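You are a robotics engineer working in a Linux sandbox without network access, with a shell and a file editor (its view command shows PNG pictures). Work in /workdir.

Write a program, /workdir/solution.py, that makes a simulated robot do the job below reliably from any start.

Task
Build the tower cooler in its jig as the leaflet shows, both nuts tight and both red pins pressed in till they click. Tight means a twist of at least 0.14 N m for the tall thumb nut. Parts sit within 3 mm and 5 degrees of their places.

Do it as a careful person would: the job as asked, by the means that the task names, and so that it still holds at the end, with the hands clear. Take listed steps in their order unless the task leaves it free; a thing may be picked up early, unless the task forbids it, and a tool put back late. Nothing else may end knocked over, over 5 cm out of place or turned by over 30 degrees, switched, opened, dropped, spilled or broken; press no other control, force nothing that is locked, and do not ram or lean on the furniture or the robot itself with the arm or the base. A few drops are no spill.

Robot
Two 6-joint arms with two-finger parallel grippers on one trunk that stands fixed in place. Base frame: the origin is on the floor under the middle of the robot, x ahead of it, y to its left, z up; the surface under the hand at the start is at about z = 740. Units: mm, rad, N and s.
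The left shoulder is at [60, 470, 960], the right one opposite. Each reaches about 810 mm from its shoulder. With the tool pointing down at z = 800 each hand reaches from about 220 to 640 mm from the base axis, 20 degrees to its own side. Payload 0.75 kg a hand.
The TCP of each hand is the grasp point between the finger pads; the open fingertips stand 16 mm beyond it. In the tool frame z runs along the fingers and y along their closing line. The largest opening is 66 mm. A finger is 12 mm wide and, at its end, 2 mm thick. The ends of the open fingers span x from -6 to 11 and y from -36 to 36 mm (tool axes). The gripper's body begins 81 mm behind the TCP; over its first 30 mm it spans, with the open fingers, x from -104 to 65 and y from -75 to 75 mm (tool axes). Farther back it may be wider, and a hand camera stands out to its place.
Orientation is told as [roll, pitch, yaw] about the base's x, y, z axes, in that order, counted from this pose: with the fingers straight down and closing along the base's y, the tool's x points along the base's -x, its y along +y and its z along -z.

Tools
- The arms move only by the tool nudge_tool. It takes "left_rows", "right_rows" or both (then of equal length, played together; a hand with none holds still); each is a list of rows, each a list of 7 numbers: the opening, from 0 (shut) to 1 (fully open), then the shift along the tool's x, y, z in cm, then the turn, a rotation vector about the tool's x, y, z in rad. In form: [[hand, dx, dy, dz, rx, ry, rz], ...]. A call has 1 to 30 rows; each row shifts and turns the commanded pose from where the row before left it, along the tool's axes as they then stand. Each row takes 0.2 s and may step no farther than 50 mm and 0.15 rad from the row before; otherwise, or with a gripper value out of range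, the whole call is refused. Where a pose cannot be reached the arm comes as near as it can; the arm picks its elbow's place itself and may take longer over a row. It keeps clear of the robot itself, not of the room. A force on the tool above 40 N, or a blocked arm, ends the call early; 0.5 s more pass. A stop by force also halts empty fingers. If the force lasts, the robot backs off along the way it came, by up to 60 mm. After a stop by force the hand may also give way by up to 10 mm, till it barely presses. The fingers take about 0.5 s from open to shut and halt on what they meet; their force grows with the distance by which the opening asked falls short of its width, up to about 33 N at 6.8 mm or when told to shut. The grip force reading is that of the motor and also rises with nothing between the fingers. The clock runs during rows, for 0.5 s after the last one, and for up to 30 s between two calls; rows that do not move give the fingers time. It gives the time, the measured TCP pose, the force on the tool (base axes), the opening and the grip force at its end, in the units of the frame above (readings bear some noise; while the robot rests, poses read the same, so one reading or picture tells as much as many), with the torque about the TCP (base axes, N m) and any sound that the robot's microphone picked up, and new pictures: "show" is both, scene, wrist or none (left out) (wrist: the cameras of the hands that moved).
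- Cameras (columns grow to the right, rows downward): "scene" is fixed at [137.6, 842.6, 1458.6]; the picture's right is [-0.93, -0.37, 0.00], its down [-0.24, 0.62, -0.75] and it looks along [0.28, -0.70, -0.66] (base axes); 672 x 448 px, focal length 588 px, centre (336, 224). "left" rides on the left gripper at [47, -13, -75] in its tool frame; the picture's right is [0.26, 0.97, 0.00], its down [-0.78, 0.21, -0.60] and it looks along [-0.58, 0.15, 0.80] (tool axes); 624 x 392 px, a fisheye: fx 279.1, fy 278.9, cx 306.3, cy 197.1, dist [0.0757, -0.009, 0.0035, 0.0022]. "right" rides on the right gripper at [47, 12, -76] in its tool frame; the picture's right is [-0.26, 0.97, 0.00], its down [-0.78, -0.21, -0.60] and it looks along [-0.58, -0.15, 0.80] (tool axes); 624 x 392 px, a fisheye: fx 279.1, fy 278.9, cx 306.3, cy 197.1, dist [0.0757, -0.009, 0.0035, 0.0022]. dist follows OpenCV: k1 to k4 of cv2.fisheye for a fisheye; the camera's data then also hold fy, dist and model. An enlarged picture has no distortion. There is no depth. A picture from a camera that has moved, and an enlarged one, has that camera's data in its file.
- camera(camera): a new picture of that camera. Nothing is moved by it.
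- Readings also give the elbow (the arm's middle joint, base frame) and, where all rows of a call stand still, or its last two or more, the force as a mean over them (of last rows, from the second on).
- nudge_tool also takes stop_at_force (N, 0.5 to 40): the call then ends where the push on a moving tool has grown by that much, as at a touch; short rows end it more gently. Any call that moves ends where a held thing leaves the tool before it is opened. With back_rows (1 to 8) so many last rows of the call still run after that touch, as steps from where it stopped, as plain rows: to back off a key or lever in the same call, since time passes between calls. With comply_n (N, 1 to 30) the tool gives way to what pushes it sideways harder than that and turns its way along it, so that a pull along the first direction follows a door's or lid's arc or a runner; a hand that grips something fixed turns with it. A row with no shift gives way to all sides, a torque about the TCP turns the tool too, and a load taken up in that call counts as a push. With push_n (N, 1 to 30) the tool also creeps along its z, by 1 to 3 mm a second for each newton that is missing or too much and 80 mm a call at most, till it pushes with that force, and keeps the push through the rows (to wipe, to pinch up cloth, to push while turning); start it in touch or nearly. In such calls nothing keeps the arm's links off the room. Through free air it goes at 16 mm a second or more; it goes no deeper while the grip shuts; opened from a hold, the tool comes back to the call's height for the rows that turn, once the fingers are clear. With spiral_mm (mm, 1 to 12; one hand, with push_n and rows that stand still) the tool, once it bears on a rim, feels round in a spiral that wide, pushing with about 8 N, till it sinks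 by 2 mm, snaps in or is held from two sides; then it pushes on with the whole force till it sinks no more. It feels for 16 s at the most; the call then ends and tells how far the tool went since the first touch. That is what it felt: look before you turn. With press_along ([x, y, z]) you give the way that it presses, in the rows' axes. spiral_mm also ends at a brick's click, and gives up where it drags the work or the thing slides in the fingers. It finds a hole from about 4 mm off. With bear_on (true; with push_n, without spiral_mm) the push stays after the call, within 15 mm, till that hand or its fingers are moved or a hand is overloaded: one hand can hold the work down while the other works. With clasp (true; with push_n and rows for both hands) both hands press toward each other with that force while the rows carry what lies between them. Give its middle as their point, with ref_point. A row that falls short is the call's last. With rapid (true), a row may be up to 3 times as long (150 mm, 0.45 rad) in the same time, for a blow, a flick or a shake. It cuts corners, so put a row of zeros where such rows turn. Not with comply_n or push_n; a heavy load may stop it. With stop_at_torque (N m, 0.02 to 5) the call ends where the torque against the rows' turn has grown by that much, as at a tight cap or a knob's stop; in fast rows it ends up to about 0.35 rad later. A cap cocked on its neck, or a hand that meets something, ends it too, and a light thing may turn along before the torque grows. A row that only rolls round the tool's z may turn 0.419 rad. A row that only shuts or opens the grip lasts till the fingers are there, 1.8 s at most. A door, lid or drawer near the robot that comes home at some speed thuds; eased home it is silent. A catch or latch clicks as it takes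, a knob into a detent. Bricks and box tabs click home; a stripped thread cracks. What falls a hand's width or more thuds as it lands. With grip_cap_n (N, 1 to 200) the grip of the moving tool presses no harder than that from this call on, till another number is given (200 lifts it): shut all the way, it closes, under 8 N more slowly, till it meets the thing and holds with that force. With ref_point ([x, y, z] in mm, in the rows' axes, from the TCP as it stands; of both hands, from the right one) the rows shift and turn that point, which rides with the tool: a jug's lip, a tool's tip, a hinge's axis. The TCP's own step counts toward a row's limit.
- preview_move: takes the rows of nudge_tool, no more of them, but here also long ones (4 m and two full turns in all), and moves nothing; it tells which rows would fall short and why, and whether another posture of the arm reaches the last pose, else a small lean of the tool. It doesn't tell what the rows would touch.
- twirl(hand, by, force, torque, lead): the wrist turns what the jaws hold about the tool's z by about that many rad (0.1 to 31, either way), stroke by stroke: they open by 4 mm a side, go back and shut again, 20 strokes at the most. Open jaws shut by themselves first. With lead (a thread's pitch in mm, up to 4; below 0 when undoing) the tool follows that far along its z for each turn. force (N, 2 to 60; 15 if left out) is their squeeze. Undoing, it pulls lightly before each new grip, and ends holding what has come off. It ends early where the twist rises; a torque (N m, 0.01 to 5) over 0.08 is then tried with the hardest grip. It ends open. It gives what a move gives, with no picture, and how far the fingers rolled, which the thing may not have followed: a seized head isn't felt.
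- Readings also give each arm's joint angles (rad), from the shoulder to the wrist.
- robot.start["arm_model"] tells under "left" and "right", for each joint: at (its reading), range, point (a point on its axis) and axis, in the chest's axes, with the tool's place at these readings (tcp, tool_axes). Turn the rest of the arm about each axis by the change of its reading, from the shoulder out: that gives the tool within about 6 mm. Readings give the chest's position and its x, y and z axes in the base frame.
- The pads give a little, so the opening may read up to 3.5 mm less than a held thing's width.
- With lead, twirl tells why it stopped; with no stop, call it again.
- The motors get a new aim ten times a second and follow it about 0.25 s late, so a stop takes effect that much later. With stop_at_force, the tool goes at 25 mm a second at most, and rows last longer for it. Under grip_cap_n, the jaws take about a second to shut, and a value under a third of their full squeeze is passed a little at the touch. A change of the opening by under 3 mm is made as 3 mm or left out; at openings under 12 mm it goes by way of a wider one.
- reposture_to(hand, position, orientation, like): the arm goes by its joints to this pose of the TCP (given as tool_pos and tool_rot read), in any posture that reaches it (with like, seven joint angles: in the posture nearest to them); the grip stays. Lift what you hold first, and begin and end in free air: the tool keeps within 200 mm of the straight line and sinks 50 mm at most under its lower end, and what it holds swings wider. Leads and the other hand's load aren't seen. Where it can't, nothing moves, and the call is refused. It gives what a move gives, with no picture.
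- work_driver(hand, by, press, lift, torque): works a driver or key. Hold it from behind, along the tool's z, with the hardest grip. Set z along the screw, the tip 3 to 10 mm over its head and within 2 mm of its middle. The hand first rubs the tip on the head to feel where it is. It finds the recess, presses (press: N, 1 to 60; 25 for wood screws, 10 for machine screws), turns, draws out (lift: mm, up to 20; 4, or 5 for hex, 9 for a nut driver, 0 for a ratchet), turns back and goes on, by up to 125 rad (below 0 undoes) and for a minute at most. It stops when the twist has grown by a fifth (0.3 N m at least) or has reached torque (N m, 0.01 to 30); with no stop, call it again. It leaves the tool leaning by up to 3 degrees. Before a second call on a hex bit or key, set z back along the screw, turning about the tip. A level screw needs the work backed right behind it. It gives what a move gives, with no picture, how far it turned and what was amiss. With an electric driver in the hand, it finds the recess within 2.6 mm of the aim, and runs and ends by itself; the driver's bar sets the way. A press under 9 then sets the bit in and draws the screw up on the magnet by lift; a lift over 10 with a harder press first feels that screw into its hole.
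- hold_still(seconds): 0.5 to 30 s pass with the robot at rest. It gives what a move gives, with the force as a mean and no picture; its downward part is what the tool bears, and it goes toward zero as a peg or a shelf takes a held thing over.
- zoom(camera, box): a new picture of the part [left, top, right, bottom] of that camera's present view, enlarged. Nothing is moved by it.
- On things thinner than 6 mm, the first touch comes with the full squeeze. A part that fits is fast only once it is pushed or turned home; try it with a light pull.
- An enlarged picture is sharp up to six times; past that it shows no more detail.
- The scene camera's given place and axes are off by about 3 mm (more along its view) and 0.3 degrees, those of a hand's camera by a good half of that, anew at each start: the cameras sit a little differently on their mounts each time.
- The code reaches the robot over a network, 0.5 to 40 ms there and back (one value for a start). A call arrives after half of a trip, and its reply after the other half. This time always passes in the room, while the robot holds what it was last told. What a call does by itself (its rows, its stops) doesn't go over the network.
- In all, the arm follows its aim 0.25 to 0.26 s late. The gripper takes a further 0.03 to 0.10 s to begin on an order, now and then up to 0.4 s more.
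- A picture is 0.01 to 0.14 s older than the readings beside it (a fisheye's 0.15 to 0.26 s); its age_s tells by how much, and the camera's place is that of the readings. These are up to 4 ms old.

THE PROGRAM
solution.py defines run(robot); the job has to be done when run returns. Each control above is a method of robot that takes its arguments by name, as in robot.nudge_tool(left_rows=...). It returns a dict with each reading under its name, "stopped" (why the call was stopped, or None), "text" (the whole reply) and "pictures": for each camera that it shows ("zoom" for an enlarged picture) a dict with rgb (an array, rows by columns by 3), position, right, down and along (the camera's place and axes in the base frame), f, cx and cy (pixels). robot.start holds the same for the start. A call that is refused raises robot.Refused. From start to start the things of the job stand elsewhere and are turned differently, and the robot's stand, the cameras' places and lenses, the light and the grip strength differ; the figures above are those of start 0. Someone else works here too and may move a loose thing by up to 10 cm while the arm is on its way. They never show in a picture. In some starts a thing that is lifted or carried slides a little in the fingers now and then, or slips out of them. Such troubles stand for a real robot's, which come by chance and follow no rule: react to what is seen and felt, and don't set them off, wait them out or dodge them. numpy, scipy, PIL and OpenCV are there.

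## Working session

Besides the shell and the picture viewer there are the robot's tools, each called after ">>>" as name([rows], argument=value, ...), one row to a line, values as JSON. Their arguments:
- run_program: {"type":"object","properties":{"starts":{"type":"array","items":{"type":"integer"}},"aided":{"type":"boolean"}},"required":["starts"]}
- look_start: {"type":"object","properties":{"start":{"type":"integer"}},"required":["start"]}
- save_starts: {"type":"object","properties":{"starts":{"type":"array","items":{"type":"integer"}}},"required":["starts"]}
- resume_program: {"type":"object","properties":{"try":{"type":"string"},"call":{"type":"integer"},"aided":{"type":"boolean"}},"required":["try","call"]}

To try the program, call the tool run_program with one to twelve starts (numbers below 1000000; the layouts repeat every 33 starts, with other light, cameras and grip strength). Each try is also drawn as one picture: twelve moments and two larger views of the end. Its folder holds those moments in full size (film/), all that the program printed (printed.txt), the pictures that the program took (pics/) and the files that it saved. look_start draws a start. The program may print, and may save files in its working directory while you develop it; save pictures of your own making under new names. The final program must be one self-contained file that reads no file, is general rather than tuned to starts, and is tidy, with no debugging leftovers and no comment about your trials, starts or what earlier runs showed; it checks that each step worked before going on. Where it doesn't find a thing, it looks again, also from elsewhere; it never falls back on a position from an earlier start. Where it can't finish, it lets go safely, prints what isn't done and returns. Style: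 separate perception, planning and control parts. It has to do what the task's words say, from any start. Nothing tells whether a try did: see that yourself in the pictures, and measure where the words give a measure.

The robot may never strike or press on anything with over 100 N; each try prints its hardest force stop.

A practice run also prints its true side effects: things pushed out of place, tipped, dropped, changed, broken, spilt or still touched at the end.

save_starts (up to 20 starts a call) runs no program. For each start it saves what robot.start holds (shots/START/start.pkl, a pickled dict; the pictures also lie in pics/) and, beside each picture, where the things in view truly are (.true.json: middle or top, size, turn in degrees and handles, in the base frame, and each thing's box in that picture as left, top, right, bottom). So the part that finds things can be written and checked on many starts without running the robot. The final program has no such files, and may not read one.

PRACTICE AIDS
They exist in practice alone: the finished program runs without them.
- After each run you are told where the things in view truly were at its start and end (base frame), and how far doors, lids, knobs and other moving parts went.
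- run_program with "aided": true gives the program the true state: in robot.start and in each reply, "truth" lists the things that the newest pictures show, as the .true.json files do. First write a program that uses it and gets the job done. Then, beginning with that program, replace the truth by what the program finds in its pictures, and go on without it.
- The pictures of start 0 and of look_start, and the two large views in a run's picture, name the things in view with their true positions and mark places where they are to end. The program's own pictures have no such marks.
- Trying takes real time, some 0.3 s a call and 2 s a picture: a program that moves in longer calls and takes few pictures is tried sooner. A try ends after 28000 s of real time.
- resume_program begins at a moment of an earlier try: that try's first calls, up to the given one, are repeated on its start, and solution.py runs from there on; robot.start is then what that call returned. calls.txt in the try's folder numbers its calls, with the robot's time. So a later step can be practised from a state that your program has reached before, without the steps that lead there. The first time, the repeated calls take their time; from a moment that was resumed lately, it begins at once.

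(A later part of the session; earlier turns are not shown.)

>>> run_program(starts=[140,206,99,100,102,105,106,111,112,113,115,118])

```text
start 140: the program ran to its end; ended at 1354 s after 1006 calls; force stops 0; side effects: none; picture: runs/035_start140/film.png
truly, at the start (base frame, mm): grooved base middle [428.0, -306.0, 755.0], turned 55.0 degrees; u-shaped heat pipe middle [543.0, -350.0, 799.0], turned -90.0 degrees; u-shaped heat pipe middle [581.0, -350.0, 799.0], turned -90.0 degrees; u-shaped heat pipe middle [617.0, -350.0, 799.0], turned -90.0 degrees; clamp bridge middle [322.0, -191.0, 758.0], turned -180.0 degrees; copper fin pack middle [677.0, -117.0, 744.0], turned -87.0 degrees; copper fin pack middle [356.0, -52.0, 744.0], turned -73.0 degrees; aluminium fin pack middle [318.0, 155.0, 744.0], turned 96.0 degrees; aluminium fin pack middle [457.0, 278.0, 744.0], turned 32.0 degrees; aluminium fin pack middle [410.0, 147.0, 744.0], turned -75.0 degrees; aluminium fin pack middle [509.0, 143.0, 744.0], turned 82.0 degrees; aluminium fin pack middle [543.0, 11.0, 744.0], turned 91.0 degrees; top cover middle [625.0, 110.0, 748.0], turned 101.0 degrees; clip-on fan middle [385.0, -416.0, 781.0], turned 3.0 degrees; clip-on fan middle [396.0, -598.0, 781.0], turned 47.0 degrees; tall thumb nut middle [475.0, -29.0, 751.0], turned -126.0 degrees
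truly, at the end (base frame, mm): grooved base middle [510.0, -150.0, 763.0], turned 90.0 degrees; u-shaped heat pipe middle [494.0, -151.0, 811.0], turned 90.0 degrees; u-shaped heat pipe middle [510.0, -150.0, 811.0], turned -90.0 degrees; u-shaped heat pipe middle [526.0, -150.0, 811.0], turned -90.0 degrees; clamp bridge middle [510.0, -151.0, 770.0], turned 90.0 degrees; copper fin pack middle [510.0, -150.0, 801.0], turned -90.0 degrees; copper fin pack middle [510.0, -150.0, 792.0], turned 90.0 degrees; aluminium fin pack middle [510.0, -150.0, 818.0], turned 90.0 degrees; aluminium fin pack middle [509.0, -151.0, 844.0], turned 90.0 degrees; aluminium fin pack middle [510.0, -150.0, 826.0], turned -90.0 degrees; aluminium fin pack middle [510.0, -150.0, 835.0], turned 90.0 degrees; aluminium fin pack middle [510.0, -150.0, 809.0], turned 90.0 degrees; top cover middle [509.0, -150.0, 856.0], turned 90.0 degrees; clip-on fan middle [485.0, -150.0, 837.0], turned -90.0 degrees; clip-on fan middle [534.0, -150.0, 837.0], turned 90.0 degrees; tall thumb nut middle [454.0, -150.0, 784.0], turned 99.0 degrees
the nut is tight, with a twist of 0.22 N m
the nut is tight, with a twist of 0.21 N m
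the pin has clicked
the pin has clicked

start 206: the program ran to its end; ended at 1311 s after 974 calls; force stops 0; side effects: none; picture: runs/035_start206/film.png
truly, at the start (base frame, mm): grooved base middle [428.0, -306.0, 755.0], turned 55.0 degrees; u-shaped heat pipe middle [543.0, -350.0, 799.0], turned -90.0 degrees; u-shaped heat pipe middle [581.0, -350.0, 799.0], turned -90.0 degrees; u-shaped heat pipe middle [617.0, -350.0, 799.0], turned -90.0 degrees; clamp bridge middle [322.0, -191.0, 758.0], turned -180.0 degrees; copper fin pack middle [678.0, -117.0, 744.0], turned -87.0 degrees; copper fin pack middle [356.0, -52.0, 744.0], turned -73.0 degrees; aluminium fin pack middle [318.0, 155.0, 744.0], turned 96.0 degrees; aluminium fin pack middle [457.0, 278.0, 744.0], turned 32.0 degrees; aluminium fin pack middle [410.0, 147.0, 744.0], turned -75.0 degrees; aluminium fin pack middle [509.0, 143.0, 744.0], turned 82.0 degrees; aluminium fin pack middle [543.0, 11.0, 744.0], turned 91.0 degrees; top cover middle [625.0, 110.0, 748.0], turned 101.0 degrees; clip-on fan middle [385.0, -415.0, 781.0], turned 3.0 degrees; clip-on fan middle [396.0, -598.0, 781.0], turned 47.0 degrees; tall thumb nut middle [475.0, -29.0, 751.0], turned -126.0 degrees
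truly, at the end (base frame, mm): grooved base middle [510.0, -150.0, 763.0], turned 90.0 degrees; u-shaped heat pipe middle [525.0, -150.0, 811.0], turned 90.0 degrees; u-shaped heat pipe middle [493.0, -150.0, 811.0], turned -90.0 degrees; u-shaped heat pipe middle [509.0, -150.0, 811.0], turned -90.0 degrees; clamp bridge middle [510.0, -151.0, 770.0], turned 90.0 degrees; copper fin pack middle [510.0, -150.0, 801.0], turned 90.0 degrees; copper fin pack middle [510.0, -150.0, 792.0], turned 90.0 degrees; aluminium fin pack middle [509.0, -150.0, 818.0], turned 90.0 degrees; aluminium fin pack middle [509.0, -151.0, 844.0], turned 90.0 degrees; aluminium fin pack middle [509.0, -151.0, 826.0], turned -90.0 degrees; aluminium fin pack middle [509.0, -151.0, 835.0], turned 90.0 degrees; aluminium fin pack middle [509.0, -150.0, 809.0], turned 90.0 degrees; top cover middle [508.0, -151.0, 856.0], turned 90.0 degrees; clip-on fan middle [484.0, -151.0, 837.0], turned -90.0 degrees; clip-on fan middle [533.0, -151.0, 837.0], turned 90.0 degrees; tall thumb nut middle [566.0, -151.0, 784.0], turned 77.0 degrees
the nut is tight, with a twist of 0.24 N m
the nut is tight, with a twist of 0.32 N m
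the pin has clicked
the pin has clicked

start 99: the program ran to its end; ended at 1346 s after 1017 calls; force stops 0; side effects: none; picture: runs/035_start99/film.png
truly, at the start (base frame, mm): grooved base middle [383.0, -172.0, 755.0], turned -176.0 degrees; u-shaped heat pipe middle [493.0, -150.0, 799.0], turned -90.0 degrees; u-shaped heat pipe middle [531.0, -150.0, 799.0], turned -90.0 degrees; u-shaped heat pipe middle [567.0, -150.0, 799.0], turned -90.0 degrees; clamp bridge middle [261.0, -152.0, 758.0], turned -10.0 degrees; copper fin pack middle [566.0, 206.0, 744.0], turned 126.0 degrees; copper fin pack middle [259.0, 125.0, 744.0], turned 76.0 degrees; aluminium fin pack middle [462.0, 443.0, 744.0], turned -86.0 degrees; aluminium fin pack middle [363.0, 168.0, 744.0], turned -95.0 degrees; aluminium fin pack middle [299.0, 341.0, 744.0], turned -177.0 degrees; aluminium fin pack middle [425.0, 283.0, 744.0], turned 57.0 degrees; aluminium fin pack middle [712.0, 322.0, 744.0], turned 103.0 degrees; top cover middle [553.0, 376.0, 748.0], turned -88.0 degrees; clip-on fan middle [383.0, -408.0, 781.0], turned -33.0 degrees; clip-on fan middle [571.0, -43.0, 781.0], turned 170.0 degrees; tall thumb nut middle [406.0, -51.0, 751.0], turned -26.0 degrees
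truly, at the end (base frame, mm): grooved base middle [460.0, 50.0, 763.0], turned 90.0 degrees; u-shaped heat pipe middle [475.0, 50.0, 811.0], turned -90.0 degrees; u-shaped heat pipe middle [443.0, 50.0, 811.0], turned -90.0 degrees; u-shaped heat pipe middle [459.0, 50.0, 811.0], turned -90.0 degrees; clamp bridge middle [460.0, 50.0, 770.0], turned -91.0 degrees; copper fin pack middle [460.0, 49.0, 792.0], turned 90.0 degrees; copper fin pack middle [460.0, 49.0, 801.0], turned 90.0 degrees; aluminium fin pack middle [459.0, 49.0, 835.0], turned 90.0 degrees; aluminium fin pack middle [459.0, 49.0, 809.0], turned 90.0 degrees; aluminium fin pack middle [459.0, 49.0, 818.0], turned -90.0 degrees; aluminium fin pack middle [459.0, 49.0, 826.0], turned 90.0 degrees; aluminium fin pack middle [459.0, 49.0, 844.0], turned 90.0 degrees; top cover middle [458.0, 49.0, 856.0], turned 90.0 degrees; clip-on fan middle [483.0, 49.0, 837.0], turned 90.0 degrees; clip-on fan middle [434.0, 49.0, 837.0], turned -90.0 degrees; tall thumb nut middle [404.0, 50.0, 784.0], turned 173.0 degrees
the base slipped out of the right hand; trying again
the right arm was stopped: out of reach; trying again
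the right arm was stopped: stopped in row 3 (right hand): the arm was blocked; the commanded pose is now the measured one; trying again
the right arm was stopped: stopped in row 3 (right hand): the arm was blocked; the commanded pose is now the measured one; trying again
the right arm was stopped: stopped in row 5 (right hand): the arm was blocked; the commanded pose is now the measured one; trying again
the nut is tight, with a twist of 0.31 N m
the thumb nut is not where it was; trying again
the nut is tight, with a twist of 0.24 N m
the pin has clicked
the pin has clicked

start 100: the program ran to its end; ended at 1429 s after 1013 calls; force stops 1, the hardest at 48 N; side effects: none; picture: runs/035_start100/film.png
truly, at the start (base frame, mm): grooved base middle [289.0, -195.0, 755.0], turned -3.0 degrees; u-shaped heat pipe middle [493.0, -300.0, 799.0], turned -90.0 degrees; u-shaped heat pipe middle [531.0, -300.0, 799.0], turned -90.0 degrees; u-shaped heat pipe middle [567.0, -300.0, 799.0], turned -90.0 degrees; clamp bridge middle [315.0, -365.0, 758.0], turned 145.0 degrees; copper fin pack middle [438.0, 250.0, 744.0], turned -63.0 degrees; copper fin pack middle [349.0, 41.0, 744.0], turned 127.0 degrees; aluminium fin pack middle [321.0, 248.0, 744.0], turned 11.0 degrees; aluminium fin pack middle [650.0, 198.0, 744.0], turned 143.0 degrees; aluminium fin pack middle [583.0, 29.0, 744.0], turned 38.0 degrees; aluminium fin pack middle [480.0, 78.0, 744.0], turned 78.0 degrees; aluminium fin pack middle [617.0, -99.0, 744.0], turned 99.0 degrees; top cover middle [593.0, 351.0, 748.0], turned -63.0 degrees; clip-on fan middle [466.0, -579.0, 781.0], turned 67.0 degrees; clip-on fan middle [695.0, -503.0, 781.0], turned -107.0 degrees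; tall thumb nut middle [403.0, -221.0, 751.0], turned -96.0 degrees
truly, at the end (base frame, mm): grooved base middle [460.0, -100.0, 763.0], turned 89.0 degrees; u-shaped heat pipe middle [444.0, -100.0, 811.0], turned -90.0 degrees; u-shaped heat pipe middle [460.0, -100.0, 811.0], turned -90.0 degrees; u-shaped heat pipe middle [476.0, -100.0, 811.0], turned -90.0 degrees; clamp bridge middle [460.0, -99.0, 770.0], turned 89.0 degrees; copper fin pack middle [460.0, -99.0, 801.0], turned -90.0 degrees; copper fin pack middle [460.0, -99.0, 792.0], turned 90.0 degrees; aluminium fin pack middle [460.0, -100.0, 818.0], turned 90.0 degrees; aluminium fin pack middle [461.0, -100.0, 844.0], turned 90.0 degrees; aluminium fin pack middle [460.0, -100.0, 809.0], turned -90.0 degrees; aluminium fin pack middle [461.0, -100.0, 835.0], turned 90.0 degrees; aluminium fin pack middle [461.0, -100.0, 826.0], turned 90.0 degrees; top cover middle [460.0, -100.0, 856.0], turned -90.0 degrees; clip-on fan middle [484.0, -100.0, 837.0], turned 90.0 degrees; clip-on fan middle [436.0, -100.0, 838.0], turned -90.0 degrees; tall thumb nut middle [516.0, -100.0, 784.0], turned 117.0 degrees
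the nut is tight, with a twist of 0.35 N m
the thumb nut is not where it was; trying again
the thumb nut is not where it was; trying again
the nut is tight, with a twist of 0.30 N m
the right arm was stopped: stopped in row 1 (right hand): the force on the tool passed its limit at 48 N (the readings are from after the stop); the commanded pose is now the measured one; trying again
the fan is not where it was; trying again
the fan is not where it was; trying again
the pin has clicked
the pin has clicked

start 102: the program ran to its end; ended at 1272 s after 962 calls; force stops 1, the hardest at 41 N; side effects: none; picture: runs/035_start102/film.png
truly, at the start (base frame, mm): grooved base middle [270.0, -287.0, 755.0], turned -169.0 degrees; u-shaped heat pipe middle [443.0, -100.0, 799.0], turned -90.0 degrees; u-shaped heat pipe middle [481.0, -100.0, 799.0], turned -90.0 degrees; u-shaped heat pipe middle [517.0, -100.0, 799.0], turned -90.0 degrees; clamp bridge middle [285.0, -149.0, 758.0], turned -76.0 degrees; copper fin pack middle [440.0, 494.0, 744.0], turned -79.0 degrees; copper fin pack middle [245.0, 302.0, 744.0], turned -105.0 degrees; aluminium fin pack middle [304.0, 423.0, 744.0], turned -85.0 degrees; aluminium fin pack middle [412.0, 344.0, 744.0], turned -125.0 degrees; aluminium fin pack middle [531.0, 493.0, 744.0], turned -62.0 degrees; aluminium fin pack middle [483.0, 235.0, 744.0], turned -1.0 degrees; aluminium fin pack middle [263.0, 177.0, 744.0], turned 118.0 degrees; top cover middle [650.0, 309.0, 748.0], turned -166.0 degrees; clip-on fan middle [570.0, -187.0, 781.0], turned -29.0 degrees; clip-on fan middle [251.0, 36.0, 781.0], turned -76.0 degrees; tall thumb nut middle [312.0, 40.0, 751.0], turned -119.0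 degrees
truly, at the end (base frame, mm): grooved base middle [410.0, 100.0, 763.0], turned 90.0 degrees; u-shaped heat pipe middle [425.0, 100.0, 811.0], turned -90.0 degrees; u-shaped heat pipe middle [409.0, 100.0, 811.0], turned -90.0 degrees; u-shaped heat pipe middle [393.0, 100.0, 811.0], turned -90.0 degrees; clamp bridge middle [410.0, 100.0, 770.0], turned -90.0 degrees; copper fin pack middle [410.0, 99.0, 792.0], turned 90.0 degrees; copper fin pack middle [409.0, 99.0, 801.0], turned -90.0 degrees; aluminium fin pack middle [409.0, 100.0, 844.0], turned -90.0 degrees; aluminium fin pack middle [409.0, 100.0, 818.0], turned 90.0 degrees; aluminium fin pack middle [409.0, 100.0, 809.0], turned -90.0 degrees; aluminium fin pack middle [409.0, 100.0, 826.0], turned -90.0 degrees; aluminium fin pack middle [409.0, 100.0, 835.0], turned 90.0 degrees; top cover middle [408.0, 100.0, 856.0], turned -90.0 degrees; clip-on fan middle [384.0, 100.0, 837.0], turned -90.0 degrees; clip-on fan middle [433.0, 99.0, 837.0], turned 90.0 degrees; tall thumb nut middle [354.0, 100.0, 784.0], turned -160.0 degrees
the nut is tight, with a twist of 0.33 N m
the thumb nut is not where it was; trying again
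the nut is tight, with a twist of 0.26 N m
the copper pack slipped out of the left hand; trying again
the left arm was stopped: stopped in row 1 (left hand): the force on the tool passed its limit at 41 N (the readings are from after the stop); the commanded pose is now the measured one; trying again
the pin has clicked
the pin has clicked

start 105: the program ran to its end; ended at 1280 s after 957 calls; force stops 0; side effects: none; picture: runs/035_start105/film.png
truly, at the start (base frame, mm): grooved base middle [311.0, 44.0, 755.0], turned 101.0 degrees; u-shaped heat pipe middle [493.0, -200.0, 799.0], turned -90.0 degrees; u-shaped heat pipe middle [531.0, -200.0, 799.0], turned -90.0 degrees; u-shaped heat pipe middle [567.0, -200.0, 799.0], turned -90.0 degrees; clamp bridge middle [348.0, -139.0, 758.0], turned -108.0 degrees; copper fin pack middle [485.0, 370.0, 744.0], turned -53.0 degrees; copper fin pack middle [273.0, 144.0, 744.0], turned 32.0 degrees; aluminium fin pack middle [275.0, 360.0, 744.0], turned -30.0 degrees; aluminium fin pack middle [424.0, 143.0, 744.0], turned -84.0 degrees; aluminium fin pack middle [381.0, 337.0, 744.0], turned -75.0 degrees; aluminium fin pack middle [534.0, 225.0, 744.0], turned 86.0 degrees; aluminium fin pack middle [593.0, 427.0, 744.0], turned 73.0 degrees; top cover middle [545.0, 83.0, 748.0], turned -19.0 degrees; clip-on fan middle [583.0, -376.0, 781.0], turned 70.0 degrees; clip-on fan middle [457.0, -504.0, 781.0], turned -144.0 degrees; tall thumb nut middle [406.0, -372.0, 751.0], turned 110.0 degrees
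truly, at the end (base frame, mm): grooved base middle [460.0, 0.0, 763.0], turned 90.0 degrees; u-shaped heat pipe middle [445.0, 0.0, 811.0], turned -90.0 degrees; u-shaped heat pipe middle [461.0, 0.0, 811.0], turned -90.0 degrees; u-shaped heat pipe middle [477.0, 0.0, 811.0], turned -90.0 degrees; clamp bridge middle [460.0, 0.0, 770.0], turned -90.0 degrees; copper fin pack middle [461.0, 0.0, 792.0], turned 90.0 degrees; copper fin pack middle [461.0, 1.0, 801.0], turned 90.0 degrees; aluminium fin pack middle [461.0, 1.0, 809.0], turned 90.0 degrees; aluminium fin pack middle [461.0, 1.0, 844.0], turned -90.0 degrees; aluminium fin pack middle [461.0, 1.0, 818.0], turned 90.0 degrees; aluminium fin pack middle [461.0, 1.0, 826.0], turned 90.0 degrees; aluminium fin pack middle [461.0, 1.0, 835.0], turned -90.0 degrees; top cover middle [461.0, 0.0, 856.0], turned -90.0 degrees; clip-on fan middle [437.0, -1.0, 837.0], turned -90.0 degrees; clip-on fan middle [485.0, 0.0, 837.0], turned 90.0 degrees; tall thumb nut middle [404.0, 1.0, 784.0], turned -132.0 degrees
the nut is tight, with a twist of 0.25 N m
the nut is tight, with a twist of 0.33 N m
the pin has not clicked; trying again
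the pin has clicked
the pin has clicked

start 106: the program ran to its end; ended at 1136 s after 865 calls; force stops 0; side effects: none; picture: runs/035_start106/film.png
truly, at the start (base frame, mm): grooved base middle [341.0, -130.0, 755.0], turned -88.0 degrees; u-shaped heat pipe middle [443.0, -200.0, 799.0], turned -90.0 degrees; u-shaped heat pipe middle [481.0, -200.0, 799.0], turned -90.0 degrees; u-shaped heat pipe middle [517.0, -200.0, 799.0], turned -90.0 degrees; clamp bridge middle [304.0, -193.0, 758.0], turned -83.0 degrees; copper fin pack middle [514.0, 349.0, 744.0], turned -83.0 degrees; copper fin pack middle [388.0, 117.0, 744.0], turned 20.0 degrees; aluminium fin pack middle [242.0, 165.0, 744.0], turned -56.0 degrees; aluminium fin pack middle [234.0, 30.0, 744.0], turned -61.0 degrees; aluminium fin pack middle [343.0, 407.0, 744.0], turned -18.0 degrees; aluminium fin pack middle [413.0, 231.0, 744.0], turned 37.0 degrees; aluminium fin pack middle [275.0, 289.0, 744.0], turned -152.0 degrees; top cover middle [535.0, 195.0, 748.0], turned 103.0 degrees; clip-on fan middle [363.0, -493.0, 781.0], turned 65.0 degrees; clip-on fan middle [673.0, -373.0, 781.0], turned -29.0 degrees; tall thumb nut middle [427.0, -332.0, 751.0], turned 121.0 degrees
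truly, at the end (base frame, mm): grooved base middle [410.0, 0.0, 763.0], turned 89.0 degrees; u-shaped heat pipe middle [394.0, 0.0, 811.0], turned -90.0 degrees; clamp bridge middle [410.0, 0.0, 770.0], turned 89.0 degrees; copper fin pack middle [410.0, 0.0, 792.0], turned 90.0 degrees; copper fin pack middle [410.0, 0.0, 801.0], turned 90.0 degrees; aluminium fin pack middle [410.0, 0.0, 835.0], turned 90.0 degrees; aluminium fin pack middle [410.0, 0.0, 844.0], turned -90.0 degrees; aluminium fin pack middle [410.0, 0.0, 809.0], turned 90.0 degrees; aluminium fin pack middle [410.0, 0.0, 818.0], turned 90.0 degrees; aluminium fin pack middle [410.0, 0.0, 826.0], turned -90.0 degrees; top cover middle [410.0, 0.0, 856.0], turned 90.0 degrees; clip-on fan middle [385.0, -1.0, 837.0], turned -90.0 degrees; clip-on fan middle [434.0, -1.0, 837.0], turned 90.0 degrees; tall thumb nut middle [354.0, 1.0, 784.0], turned 111.0 degrees; tall thumb nut middle [466.0, 0.0, 784.0], turned -97.0 degrees; push pin middle [392.0, -1.0, 861.0], turned -77.0 degrees
the nut is tight, with a twist of 0.27 N m
the nut is tight, with a twist of 0.20 N m
the aluminium pack is not where it was; trying again
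the pin has clicked
the pin has clicked

start 111: the program ran to its end; ended at 1117 s after 858 calls; force stops 0; side effects: none; picture: runs/035_start111/film.png
truly, at the start (base frame, mm): grooved base middle [337.0, -151.0, 755.0], turned 117.0 degrees; u-shaped heat pipe middle [443.0, -200.0, 799.0], turned -90.0 degrees; u-shaped heat pipe middle [481.0, -200.0, 799.0], turned -90.0 degrees; u-shaped heat pipe middle [517.0, -200.0, 799.0], turned -90.0 degrees; clamp bridge middle [293.0, -235.0, 758.0], turned -88.0 degrees; copper fin pack middle [615.0, 425.0, 744.0], turned 78.0 degrees; copper fin pack middle [238.0, 226.0, 744.0], turned 112.0 degrees; aluminium fin pack middle [279.0, 441.0, 744.0], turned 79.0 degrees; aluminium fin pack middle [250.0, 56.0, 744.0], turned -149.0 degrees; aluminium fin pack middle [396.0, 280.0, 744.0], turned 15.0 degrees; aluminium fin pack middle [375.0, 179.0, 744.0], turned 12.0 degrees; aluminium fin pack middle [430.0, 417.0, 744.0], turned 127.0 degrees; top cover middle [687.0, 275.0, 748.0], turned 105.0 degrees; clip-on fan middle [335.0, -527.0, 781.0], turned 110.0 degrees; clip-on fan middle [252.0, -322.0, 781.0], turned 45.0 degrees; tall thumb nut middle [324.0, -369.0, 751.0], turned 107.0 degrees
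truly, at the end (base frame, mm): grooved base middle [410.0, 0.0, 763.0], turned -90.0 degrees; u-shaped heat pipe middle [394.0, 0.0, 811.0], turned -90.0 degrees; u-shaped heat pipe middle [410.0, 0.0, 811.0], turned -90.0 degrees; u-shaped heat pipe middle [426.0, 0.0, 811.0], turned -90.0 degrees; clamp bridge middle [410.0, 0.0, 770.0], turned 90.0 degrees; copper fin pack middle [410.0, 0.0, 792.0], turned -90.0 degrees; copper fin pack middle [410.0, 0.0, 801.0], turned -90.0 degrees; aluminium fin pack middle [411.0, 0.0, 844.0], turned 90.0 degrees; aluminium fin pack middle [411.0, 0.0, 835.0], turned -90.0 degrees; aluminium fin pack middle [411.0, 0.0, 809.0], turned 90.0 degrees; aluminium fin pack middle [411.0, 0.0, 826.0], turned 90.0 degrees; aluminium fin pack middle [411.0, 0.0, 818.0], turned -90.0 degrees; top cover middle [410.0, 0.0, 856.0], turned 90.0 degrees; clip-on fan middle [435.0, 0.0, 837.0], turned 90.0 degrees; clip-on fan middle [386.0, 0.0, 837.0], turned -90.0 degrees; tall thumb nut middle [354.0, 0.0, 784.0], turned -113.0 degrees
the nut is tight, with a twist of 0.23 N m
the nut is tight, with a twist of 0.28 N m
the pin has clicked
the pin has clicked

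start 112: the program ran to its end; ended at 1397 s after 1062 calls; force stops 0; side effects: none; picture: runs/035_start112/film.png
truly, at the start (base frame, mm): grooved base middle [325.0, -121.0, 755.0], turned 33.0 degrees; u-shaped heat pipe middle [493.0, -200.0, 799.0], turned -90.0 degrees; u-shaped heat pipe middle [531.0, -200.0, 799.0], turned -90.0 degrees; u-shaped heat pipe middle [567.0, -200.0, 799.0], turned -90.0 degrees; clamp bridge middle [693.0, -408.0, 758.0], turned 103.0 degrees; copper fin pack middle [464.0, 341.0, 744.0], turned -85.0 degrees; copper fin pack middle [278.0, 66.0, 744.0], turned 75.0 degrees; aluminium fin pack middle [282.0, 354.0, 744.0], turned 126.0 degrees; aluminium fin pack middle [377.0, 157.0, 744.0], turned -111.0 degrees; aluminium fin pack middle [379.0, 357.0, 744.0], turned -92.0 degrees; aluminium fin pack middle [576.0, -77.0, 744.0], turned -115.0 degrees; aluminium fin pack middle [499.0, 144.0, 744.0], turned -95.0 degrees; top cover middle [609.0, 278.0, 748.0], turned 15.0 degrees; clip-on fan middle [332.0, -331.0, 781.0], turned -119.0 degrees; clip-on fan middle [445.0, -219.0, 781.0], turned -73.0 degrees; tall thumb nut middle [241.0, -304.0, 751.0], turned 19.0 degrees
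truly, at the end (base frame, mm): grooved base middle [460.0, 0.0, 763.0], turned 90.0 degrees; u-shaped heat pipe middle [444.0, 0.0, 811.0], turned -90.0 degrees; u-shaped heat pipe middle [460.0, 0.0, 811.0], turned -90.0 degrees; u-shaped heat pipe middle [476.0, 0.0, 811.0], turned -90.0 degrees; clamp bridge middle [460.0, 0.0, 770.0], turned -90.0 degrees; copper fin pack middle [460.0, 0.0, 792.0], turned 90.0 degrees; copper fin pack middle [461.0, 0.0, 801.0], turned 90.0 degrees; aluminium fin pack middle [461.0, 0.0, 809.0], turned -90.0 degrees; aluminium fin pack middle [461.0, 0.0, 818.0], turned 90.0 degrees; aluminium fin pack middle [461.0, 0.0, 826.0], turned 90.0 degrees; aluminium fin pack middle [461.0, 0.0, 844.0], turned -90.0 degrees; aluminium fin pack middle [460.0, 0.0, 835.0], turned -90.0 degrees; top cover middle [461.0, 0.0, 856.0], turned -90.0 degrees; clip-on fan middle [437.0, 0.0, 837.0], turned -90.0 degrees; clip-on fan middle [485.0, -1.0, 837.0], turned 90.0 degrees; tall thumb nut middle [516.0, 0.0, 784.0], turned 40.0 degrees
the nut is tight, with a twist of 0.27 N m
the nut is tight, with a twist of 0.23 N m
the pin has not clicked; trying again
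the pin has clicked
the red pin is not where it was; trying again
the pin has clicked

start 113: the program ran to its end; ended at 1112 s after 871 calls; force stops 0; side effects: none; picture: runs/035_start113/film.png
truly, at the start (base frame, mm): grooved base middle [380.0, -436.0, 755.0], turned 78.0 degrees; u-shaped heat pipe middle [493.0, -300.0, 799.0], turned -90.0 degrees; u-shaped heat pipe middle [531.0, -300.0, 799.0], turned -90.0 degrees; u-shaped heat pipe middle [567.0, -300.0, 799.0], turned -90.0 degrees; clamp bridge middle [400.0, -326.0, 758.0], turned -110.0 degrees; copper fin pack middle [430.0, 169.0, 744.0], turned -123.0 degrees; copper fin pack middle [284.0, 58.0, 744.0], turned -68.0 degrees; aluminium fin pack middle [321.0, 349.0, 744.0], turned -28.0 degrees; aluminium fin pack middle [589.0, -84.0, 744.0], turned -92.0 degrees; aluminium fin pack middle [403.0, 55.0, 744.0], turned 1.0 degrees; aluminium fin pack middle [332.0, -73.0, 744.0], turned -113.0 degrees; aluminium fin pack middle [531.0, 330.0, 744.0], turned 78.0 degrees; top cover middle [560.0, 103.0, 748.0], turned -72.0 degrees; clip-on fan middle [647.0, -465.0, 781.0], turned 113.0 degrees; clip-on fan middle [623.0, -292.0, 781.0], turned -11.0 degrees; tall thumb nut middle [415.0, -181.0, 751.0], turned 132.0 degrees
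truly, at the end (base frame, mm): grooved base middle [460.0, -100.0, 763.0], turned 90.0 degrees; u-shaped heat pipe middle [443.0, -100.0, 811.0], turned 90.0 degrees; u-shaped heat pipe middle [459.0, -100.0, 811.0], turned 90.0 degrees; u-shaped heat pipe middle [475.0, -100.0, 811.0], turned -90.0 degrees; clamp bridge middle [460.0, -99.0, 770.0], turned 89.0 degrees; copper fin pack middle [460.0, -100.0, 801.0], turned -90.0 degrees; copper fin pack middle [460.0, -100.0, 792.0], turned -90.0 degrees; aluminium fin pack middle [459.0, -100.0, 835.0], turned 90.0 degrees; aluminium fin pack middle [459.0, -100.0, 826.0], turned -90.0 degrees; aluminium fin pack middle [459.0, -100.0, 818.0], turned 90.0 degrees; aluminium fin pack middle [460.0, -100.0, 809.0], turned 90.0 degrees; aluminium fin pack middle [459.0, -100.0, 844.0], turned 90.0 degrees; top cover middle [458.0, -100.0, 856.0], turned -90.0 degrees; clip-on fan middle [434.0, -101.0, 837.0], turned -90.0 degrees; clip-on fan middle [483.0, -100.0, 837.0], turned 90.0 degrees; tall thumb nut middle [404.0, -99.0, 784.0], turned 130.0 degrees
the nut is tight, with a twist of 0.22 N m
the nut is tight, with a twist of 0.23 N m
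the pin has clicked
the pin has clicked

start 115: the program ran to its end; ended at 1649 s after 1273 calls; force stops 0; side effects: none; picture: runs/035_start115/film.png
truly, at the start (base frame, mm): grooved base middle [377.0, -148.0, 755.0], turned -25.0 degrees; u-shaped heat pipe middle [543.0, -200.0, 799.0], turned -90.0 degrees; u-shaped heat pipe middle [581.0, -200.0, 799.0], turned -90.0 degrees; u-shaped heat pipe middle [617.0, -200.0, 799.0], turned -90.0 degrees; clamp bridge middle [406.0, 19.0, 758.0], turned -3.0 degrees; copper fin pack middle [596.0, 316.0, 744.0], turned 86.0 degrees; copper fin pack middle [341.0, 206.0, 744.0], turned -164.0 degrees; aluminium fin pack middle [342.0, 52.0, 744.0], turned 96.0 degrees; aluminium fin pack middle [620.0, 120.0, 744.0], turned 105.0 degrees; aluminium fin pack middle [699.0, 381.0, 744.0], turned 161.0 degrees; aluminium fin pack middle [528.0, 192.0, 744.0], turned -94.0 degrees; aluminium fin pack middle [443.0, 192.0, 744.0], turned 74.0 degrees; top cover middle [407.0, 360.0, 748.0], turned -179.0 degrees; clip-on fan middle [459.0, -280.0, 781.0], turned 115.0 degrees; clip-on fan middle [475.0, -376.0, 781.0], turned -47.0 degrees; tall thumb nut middle [361.0, -511.0, 751.0], turned -17.0 degrees
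truly, at the end (base frame, mm): grooved base middle [510.0, 0.0, 763.0], turned -90.0 degrees; u-shaped heat pipe middle [526.0, 0.0, 811.0], turned -90.0 degrees; u-shaped heat pipe middle [494.0, 0.0, 811.0], turned -90.0 degrees; u-shaped heat pipe middle [510.0, 0.0, 811.0], turned -90.0 degrees; clamp bridge middle [510.0, 0.0, 770.0], turned -90.0 degrees; copper fin pack middle [510.0, 0.0, 801.0], turned 90.0 degrees; copper fin pack middle [510.0, 0.0, 792.0], turned -90.0 degrees; aluminium fin pack middle [510.0, 0.0, 835.0], turned 90.0 degrees; aluminium fin pack middle [510.0, 0.0, 844.0], turned 90.0 degrees; aluminium fin pack middle [510.0, 0.0, 826.0], turned 90.0 degrees; aluminium fin pack middle [510.0, 0.0, 818.0], turned -90.0 degrees; aluminium fin pack middle [510.0, 0.0, 809.0], turned -90.0 degrees; top cover middle [510.0, 0.0, 856.0], turned -90.0 degrees; clip-on fan middle [535.0, -1.0, 837.0], turned 90.0 degrees; clip-on fan middle [486.0, 0.0, 837.0], turned -90.0 degrees; tall thumb nut middle [454.0, 0.0, 784.0], turned 147.0 degrees
the bridge is not where it was; trying again
the nut is tight, with a twist of 0.26 N m
the nut is tight, with a twist of 0.26 N m
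the pin has not clicked; trying again
the pin has clicked
the red pin would not go into its seat; trying again
the pin has not clicked; trying again
the pin has clicked

start 118: the program ran to its end; ended at 1098 s after 861 calls; force stops 0; side effects: none; picture: runs/035_start118/film.png
truly, at the start (base frame, mm): grooved base middle [310.0, -160.0, 755.0], turned 67.0 degrees; u-shaped heat pipe middle [443.0, -200.0, 799.0], turned -90.0 degrees; u-shaped heat pipe middle [481.0, -200.0, 799.0], turned -90.0 degrees; u-shaped heat pipe middle [517.0, -200.0, 799.0], turned -90.0 degrees; clamp bridge middle [296.0, -304.0, 758.0], turned -5.0 degrees; copper fin pack middle [390.0, 440.0, 744.0], turned 165.0 degrees; copper fin pack middle [253.0, 208.0, 744.0], turned 2.0 degrees; aluminium fin pack middle [553.0, 299.0, 744.0], turned -165.0 degrees; aluminium fin pack middle [549.0, 54.0, 744.0], turned 98.0 degrees; aluminium fin pack middle [396.0, 295.0, 744.0], turned 99.0 degrees; aluminium fin pack middle [263.0, 63.0, 744.0], turned 117.0 degrees; aluminium fin pack middle [506.0, 151.0, 744.0], turned 2.0 degrees; top cover middle [261.0, 423.0, 748.0], turned 29.0 degrees; clip-on fan middle [369.0, -511.0, 781.0], turned 133.0 degrees; clip-on fan middle [431.0, -405.0, 781.0], turned -155.0 degrees; tall thumb nut middle [238.0, -379.0, 751.0], turned -167.0 degrees
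truly, at the end (base frame, mm): grooved base middle [410.0, 0.0, 763.0], turned 89.0 degrees; u-shaped heat pipe middle [394.0, 0.0, 811.0], turned 90.0 degrees; clamp bridge middle [410.0, 0.0, 770.0], turned -90.0 degrees; copper fin pack middle [411.0, 0.0, 792.0], turned -90.0 degrees; copper fin pack middle [411.0, 0.0, 801.0], turned 90.0 degrees; aluminium fin pack middle [411.0, 0.0, 826.0], turned 90.0 degrees; aluminium fin pack middle [411.0, 0.0, 844.0], turned 90.0 degrees; aluminium fin pack middle [411.0, 0.0, 835.0], turned -90.0 degrees; aluminium fin pack middle [411.0, 0.0, 809.0], turned -90.0 degrees; aluminium fin pack middle [411.0, 0.0, 818.0], turned -90.0 degrees; top cover middle [411.0, 0.0, 856.0], turned 90.0 degrees; clip-on fan middle [435.0, 0.0, 837.0], turned 90.0 degrees; clip-on fan middle [386.0, 0.0, 837.0], turned -90.0 degrees; tall thumb nut middle [466.0, -1.0, 784.0], turned -97.0 degrees; tall thumb nut middle [354.0, 0.0, 784.0], turned 158.0 degrees; push pin middle [427.0, 0.0, 862.0], turned 180.0 degrees
the nut is tight, with a twist of 0.26 N m
the nut is tight, with a twist of 0.23 N m
the pin has clicked
the pin has clicked
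```

```bash
cd /workdir; L(){ echo "== $1 $2-$3"; grep -v "  at \|blob\|plate \|centre\|EXTRA.*stopped" runs/035_start$1/log.txt | awk -F'[][ ]' -v a=$2 -v b=$3 '$2>=a && $2<=b' | cut -c1-230; }; grep -H "TROUBLE" runs/035_start{99,100,102,105,112,115}/log.txt | cut -c1-150; L 99 38 135
```

```text
runs/035_start99/log.txt:[47 89] TROUBLE Mishap('the base slipped out of the right hand') 
runs/035_start99/log.txt:[93 164] TROUBLE Mishap('the right arm was stopped: out of reach') 
runs/035_start99/log.txt:[96 167] TROUBLE Mishap('the right arm was stopped: stopped in row 3 (right hand): the arm was blocked; the commanded pose is
runs/035_start99/log.txt:[101 171] TROUBLE Mishap('the right arm was stopped: stopped in row 3 (right hand): the arm was blocked; the commanded pose i
runs/035_start99/log.txt:[106 176] TROUBLE Mishap('the right arm was stopped: stopped in row 5 (right hand): the arm was blocked; the commanded pose i
runs/035_start99/log.txt:[398 555] TROUBLE Misplaced('the thumb nut is not where it was') 
runs/035_start100/log.txt:[335 459] TROUBLE Misplaced('the thumb nut is not where it was') 
runs/035_start100/log.txt:[341 471] TROUBLE Misplaced('the thumb nut is not where it was') 
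runs/035_start100/log.txt:[799 1076] TROUBLE Mishap('the right arm was stopped: stopped in row 1 (right hand): the force on the tool passed its limit 
runs/035_start100/log.txt:[814 1101] TROUBLE Misplaced('the fan is not where it was') 
runs/035_start100/log.txt:[857 1205] TROUBLE Misplaced('the fan is not where it was') 
runs/035_start102/log.txt:[350 513] TROUBLE Misplaced('the thumb nut is not where it was') 
runs/035_start102/log.txt:[493 745] TROUBLE Mishap('the copper pack slipped out of the left hand') 
runs/035_start102/log.txt:[782 1048] TROUBLE Mishap('the left arm was stopped: stopped in row 1 (left hand): the force on the tool passed its limit at
runs/035_start105/log.txt:[908 1222] TROUBLE Mishap('the pin has not clicked') 
runs/035_start112/log.txt:[970 1272] TROUBLE Mishap('the pin has not clicked') 
runs/035_start112/log.txt:[991 1297] TROUBLE Misplaced('the red pin is not where it was') 
runs/035_start115/log.txt:[165 199] TROUBLE Misplaced('the bridge is not where it was') 
runs/035_start115/log.txt:[1113 1439] TROUBLE Mishap('the pin has not clicked') 
runs/035_start115/log.txt:[1183 1526] TROUBLE Mishap('the red pin would not go into its seat') 
runs/035_start115/log.txt:[1256 1634] TROUBLE Mishap('the pin has not clicked') 
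== 99 38-135
[38 81] pick fit base 0.76 500 [ 0.1 -0.8 -0.  -0.1 -0.1 -0.2]
[40 83]   eased [-0.18  0.72  0.25] 1.5
[41 83]   eased [-0.62  0.5  -0.1 ] 1.5
[42 84]   eased [-0.15  0.83  0.82] 2.1
[43 85]   eased [ 0.99 -0.27  0.83] 2.3
[44 86] gripped 51.8 28.8 [-1.7  0.1 -0.2  0.1 -0.   0. ]
[46 88] STOPPED nudge_tool stopped in row 1 (right hand): the held thing left the tool; the commanded pose is now the measured one
[47 89] TROUBLE Mishap('the base slipped out of the right hand') 
[55 101] examined [ 384.63 -164.57  748.  ] [(base, np.float64(1.27), array([ 383.77, -175.64,  755.  ]), array([ 0., -0.,  1.]))]
[55 101] MOVE base [ 384.64 -175.72  754.97] right direct 7.7 lean 28.0 28.0
[57 128] pick fit base 0.78 500 [-0.1  0.7 -0.   0.   0.   0.2]
[59 130]   eased [ 0.36 -0.37  1.55] 1.8
[60 131]   eased [-0.    0.01  0.3 ] 2.2
[61 132]   eased [ 0.5   0.22 -0.25] 1.6
[62 132]   eased [1.06 1.43 0.58] 3.7
[63 133]   eased [1.36 1.62 0.58] 3.9
[64 134]   eased [1.67 2.25 0.69] 0.5
[65 135]   eased [2.   2.21 0.5 ] 2.5
[66 136] gripped 51.8 28.9 [-2.2  1.9  0.7 -0.4 -0.7 -0.4]
[69 141] load fit 0.73 500 [-2.2  0.4 -0.1 -0.1  7.5 -0.2]
[69 141] jig fit 0.67 500 [460.93  45.52 739.97]
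[71 143]   eased [ 0.88  0.18 14.2 ] 0.2
[72 144]   eased [ 5.69  5.39 40.94] -0.8
[73 144] load fit 0.75 500 [ 0.  -0.  -0.  -0.   0.2  0.1]
[73 144] jig fit 0.24 500 [460.93  45.52 739.97]
[74 145]   eased [ 2.5   2.16 20.79] -0.2
[75 145]   eased [ 2.31  1.95 24.01] -1.3
[76 146]   eased [ 2.63  1.44 13.45] -1.7
[77 147]   eased [ 2.6   3.06 25.09] -0.4
[78 147]   eased [0.35 1.35 7.69] -0.2
[79 148]   eased [-0.43  1.34  9.28] -1.8
[80 149]   eased [-0.4   1.96  8.58] 0.9
[81 150]   eased [ 2.59  5.41 29.77] 1.5
[82 153] rubbed 2
[83 154]   eased [ 3.22  4.54 18.46] 0.6
[84 157] rubbed 3
[85 158]   eased [ -5.97  -3.51 -21.81] -3.8
[86 159]   eased [-0.6   2.55 17.76] -2.0
[89 161]   eased [-1.21 -1.88  5.62] 0.2
[90 162]   eased [ 0.06 -0.44 12.09] 0.9
[91 162] load fit 0.75 500 [-0.   0.  -0.1 -0.   0.1 -0. ]
[91 162] jig fit 0.59 500 [461.29  46.03 739.97]
[92 163] EXTRA nudge_tool {'right hand out of reach, approached as far as the arm can': 'row 1 (row 1: joint 2 at its end (1 is at the shoulder); short by 20.0 mm and 0.035 rad)'}
[93 164] TROUBLE Mishap('the right arm was stopped: out of reach') 
[95 166] STOPPED nudge_tool stopped in row 3 (right hand): the arm was blocked; the commanded pose is now the measured one
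[96 167] TROUBLE Mishap('the right arm was stopped: stopped in row 3 (right hand): the arm was blocked; the commanded pose is now the measured one') 
[99 169] load fit 0.67 500 [ 1.8 -0.2  0.3 -0.9 -7.2  0.4]
[100 170] STOPPED nudge_tool stopped in row 3 (right hand): the arm was blocked; the commanded pose is now the measured one
[101 171] TROUBLE Mishap('the right arm was stopped: stopped in row 3 (right hand): the arm was blocked; the commanded pose is now the measured one') 
[104 173] load fit 0.68 500 [ 0.2 -0.1 -0.2 -0.3 -0.5  0.2]
[105 175] STOPPED nudge_tool stopped in row 5 (right hand): the arm was blocked; the commanded pose is now the measured one
[106 176] TROUBLE Mishap('the right arm was stopped: stopped in row 5 (right hand): the arm was blocked; the commanded pose is now the measured one') 
[109 178] load fit 0.7 500 [-0.  -0.   0.  -0.1 -0.2 -0. ]
[111 183]   eased [-0.33 -1.36 -2.08] -1.2
[112 184]   eased [ 0.21 -0.64 -1.1 ] -1.2
[113 184]   eased [ 1.86  0.08 -0.72] -0.3
[114 185]   eased [2.45 0.58 2.87] 6.1
[116 187] MOVE base [ 377.59 -159.37  755.  ] right direct 7.7 lean 28.0 28.0
[118 194] pick fit base 0.77 500 [-0.5 -1.6 -0.  -0.  -0.  -0.4]
[120 196]   eased [0.85 0.72 1.98] 1.3
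[121 197]   eased [-0.08  1.62  0.83] 2.1
[122 198]   eased [-0.38  0.29  0.47] 1.7
[123 198]   eased [ 0.34 -0.02  0.55] 3.1
[124 200] gripped 51.8 28.8 [-1.2  1.2  0.  -0.3 -0.2 -0. ]
[127 205] load fit 0.71 500 [ 0.   0.3  0.3 -0.   0.4  0.5]
[127 205] jig fit 0.67 500 [461.1   45.9  739.98]
[129 206]   eased [-1.28 -2.44 -4.37] -1.5
[130 207]   eased [-2.32 -1.99 -7.14] -2.0
[131 207] load fit 0.7 500 [ 0.   0.   0.  -0.   0.1 -0. ]
[131 207] jig fit 0.67 485 [461.09  45.99 739.98]
[132 208]   eased [-0.28  0.12 -2.  ] -1.4
[133 209]   eased [-0.39 -0.09 -1.2 ] -0.5
[134 210]   eased [-0.54  0.21 -1.3 ] -1.4
[135 211]   eased [-0.57  0.19 -2.31] -1.2
```

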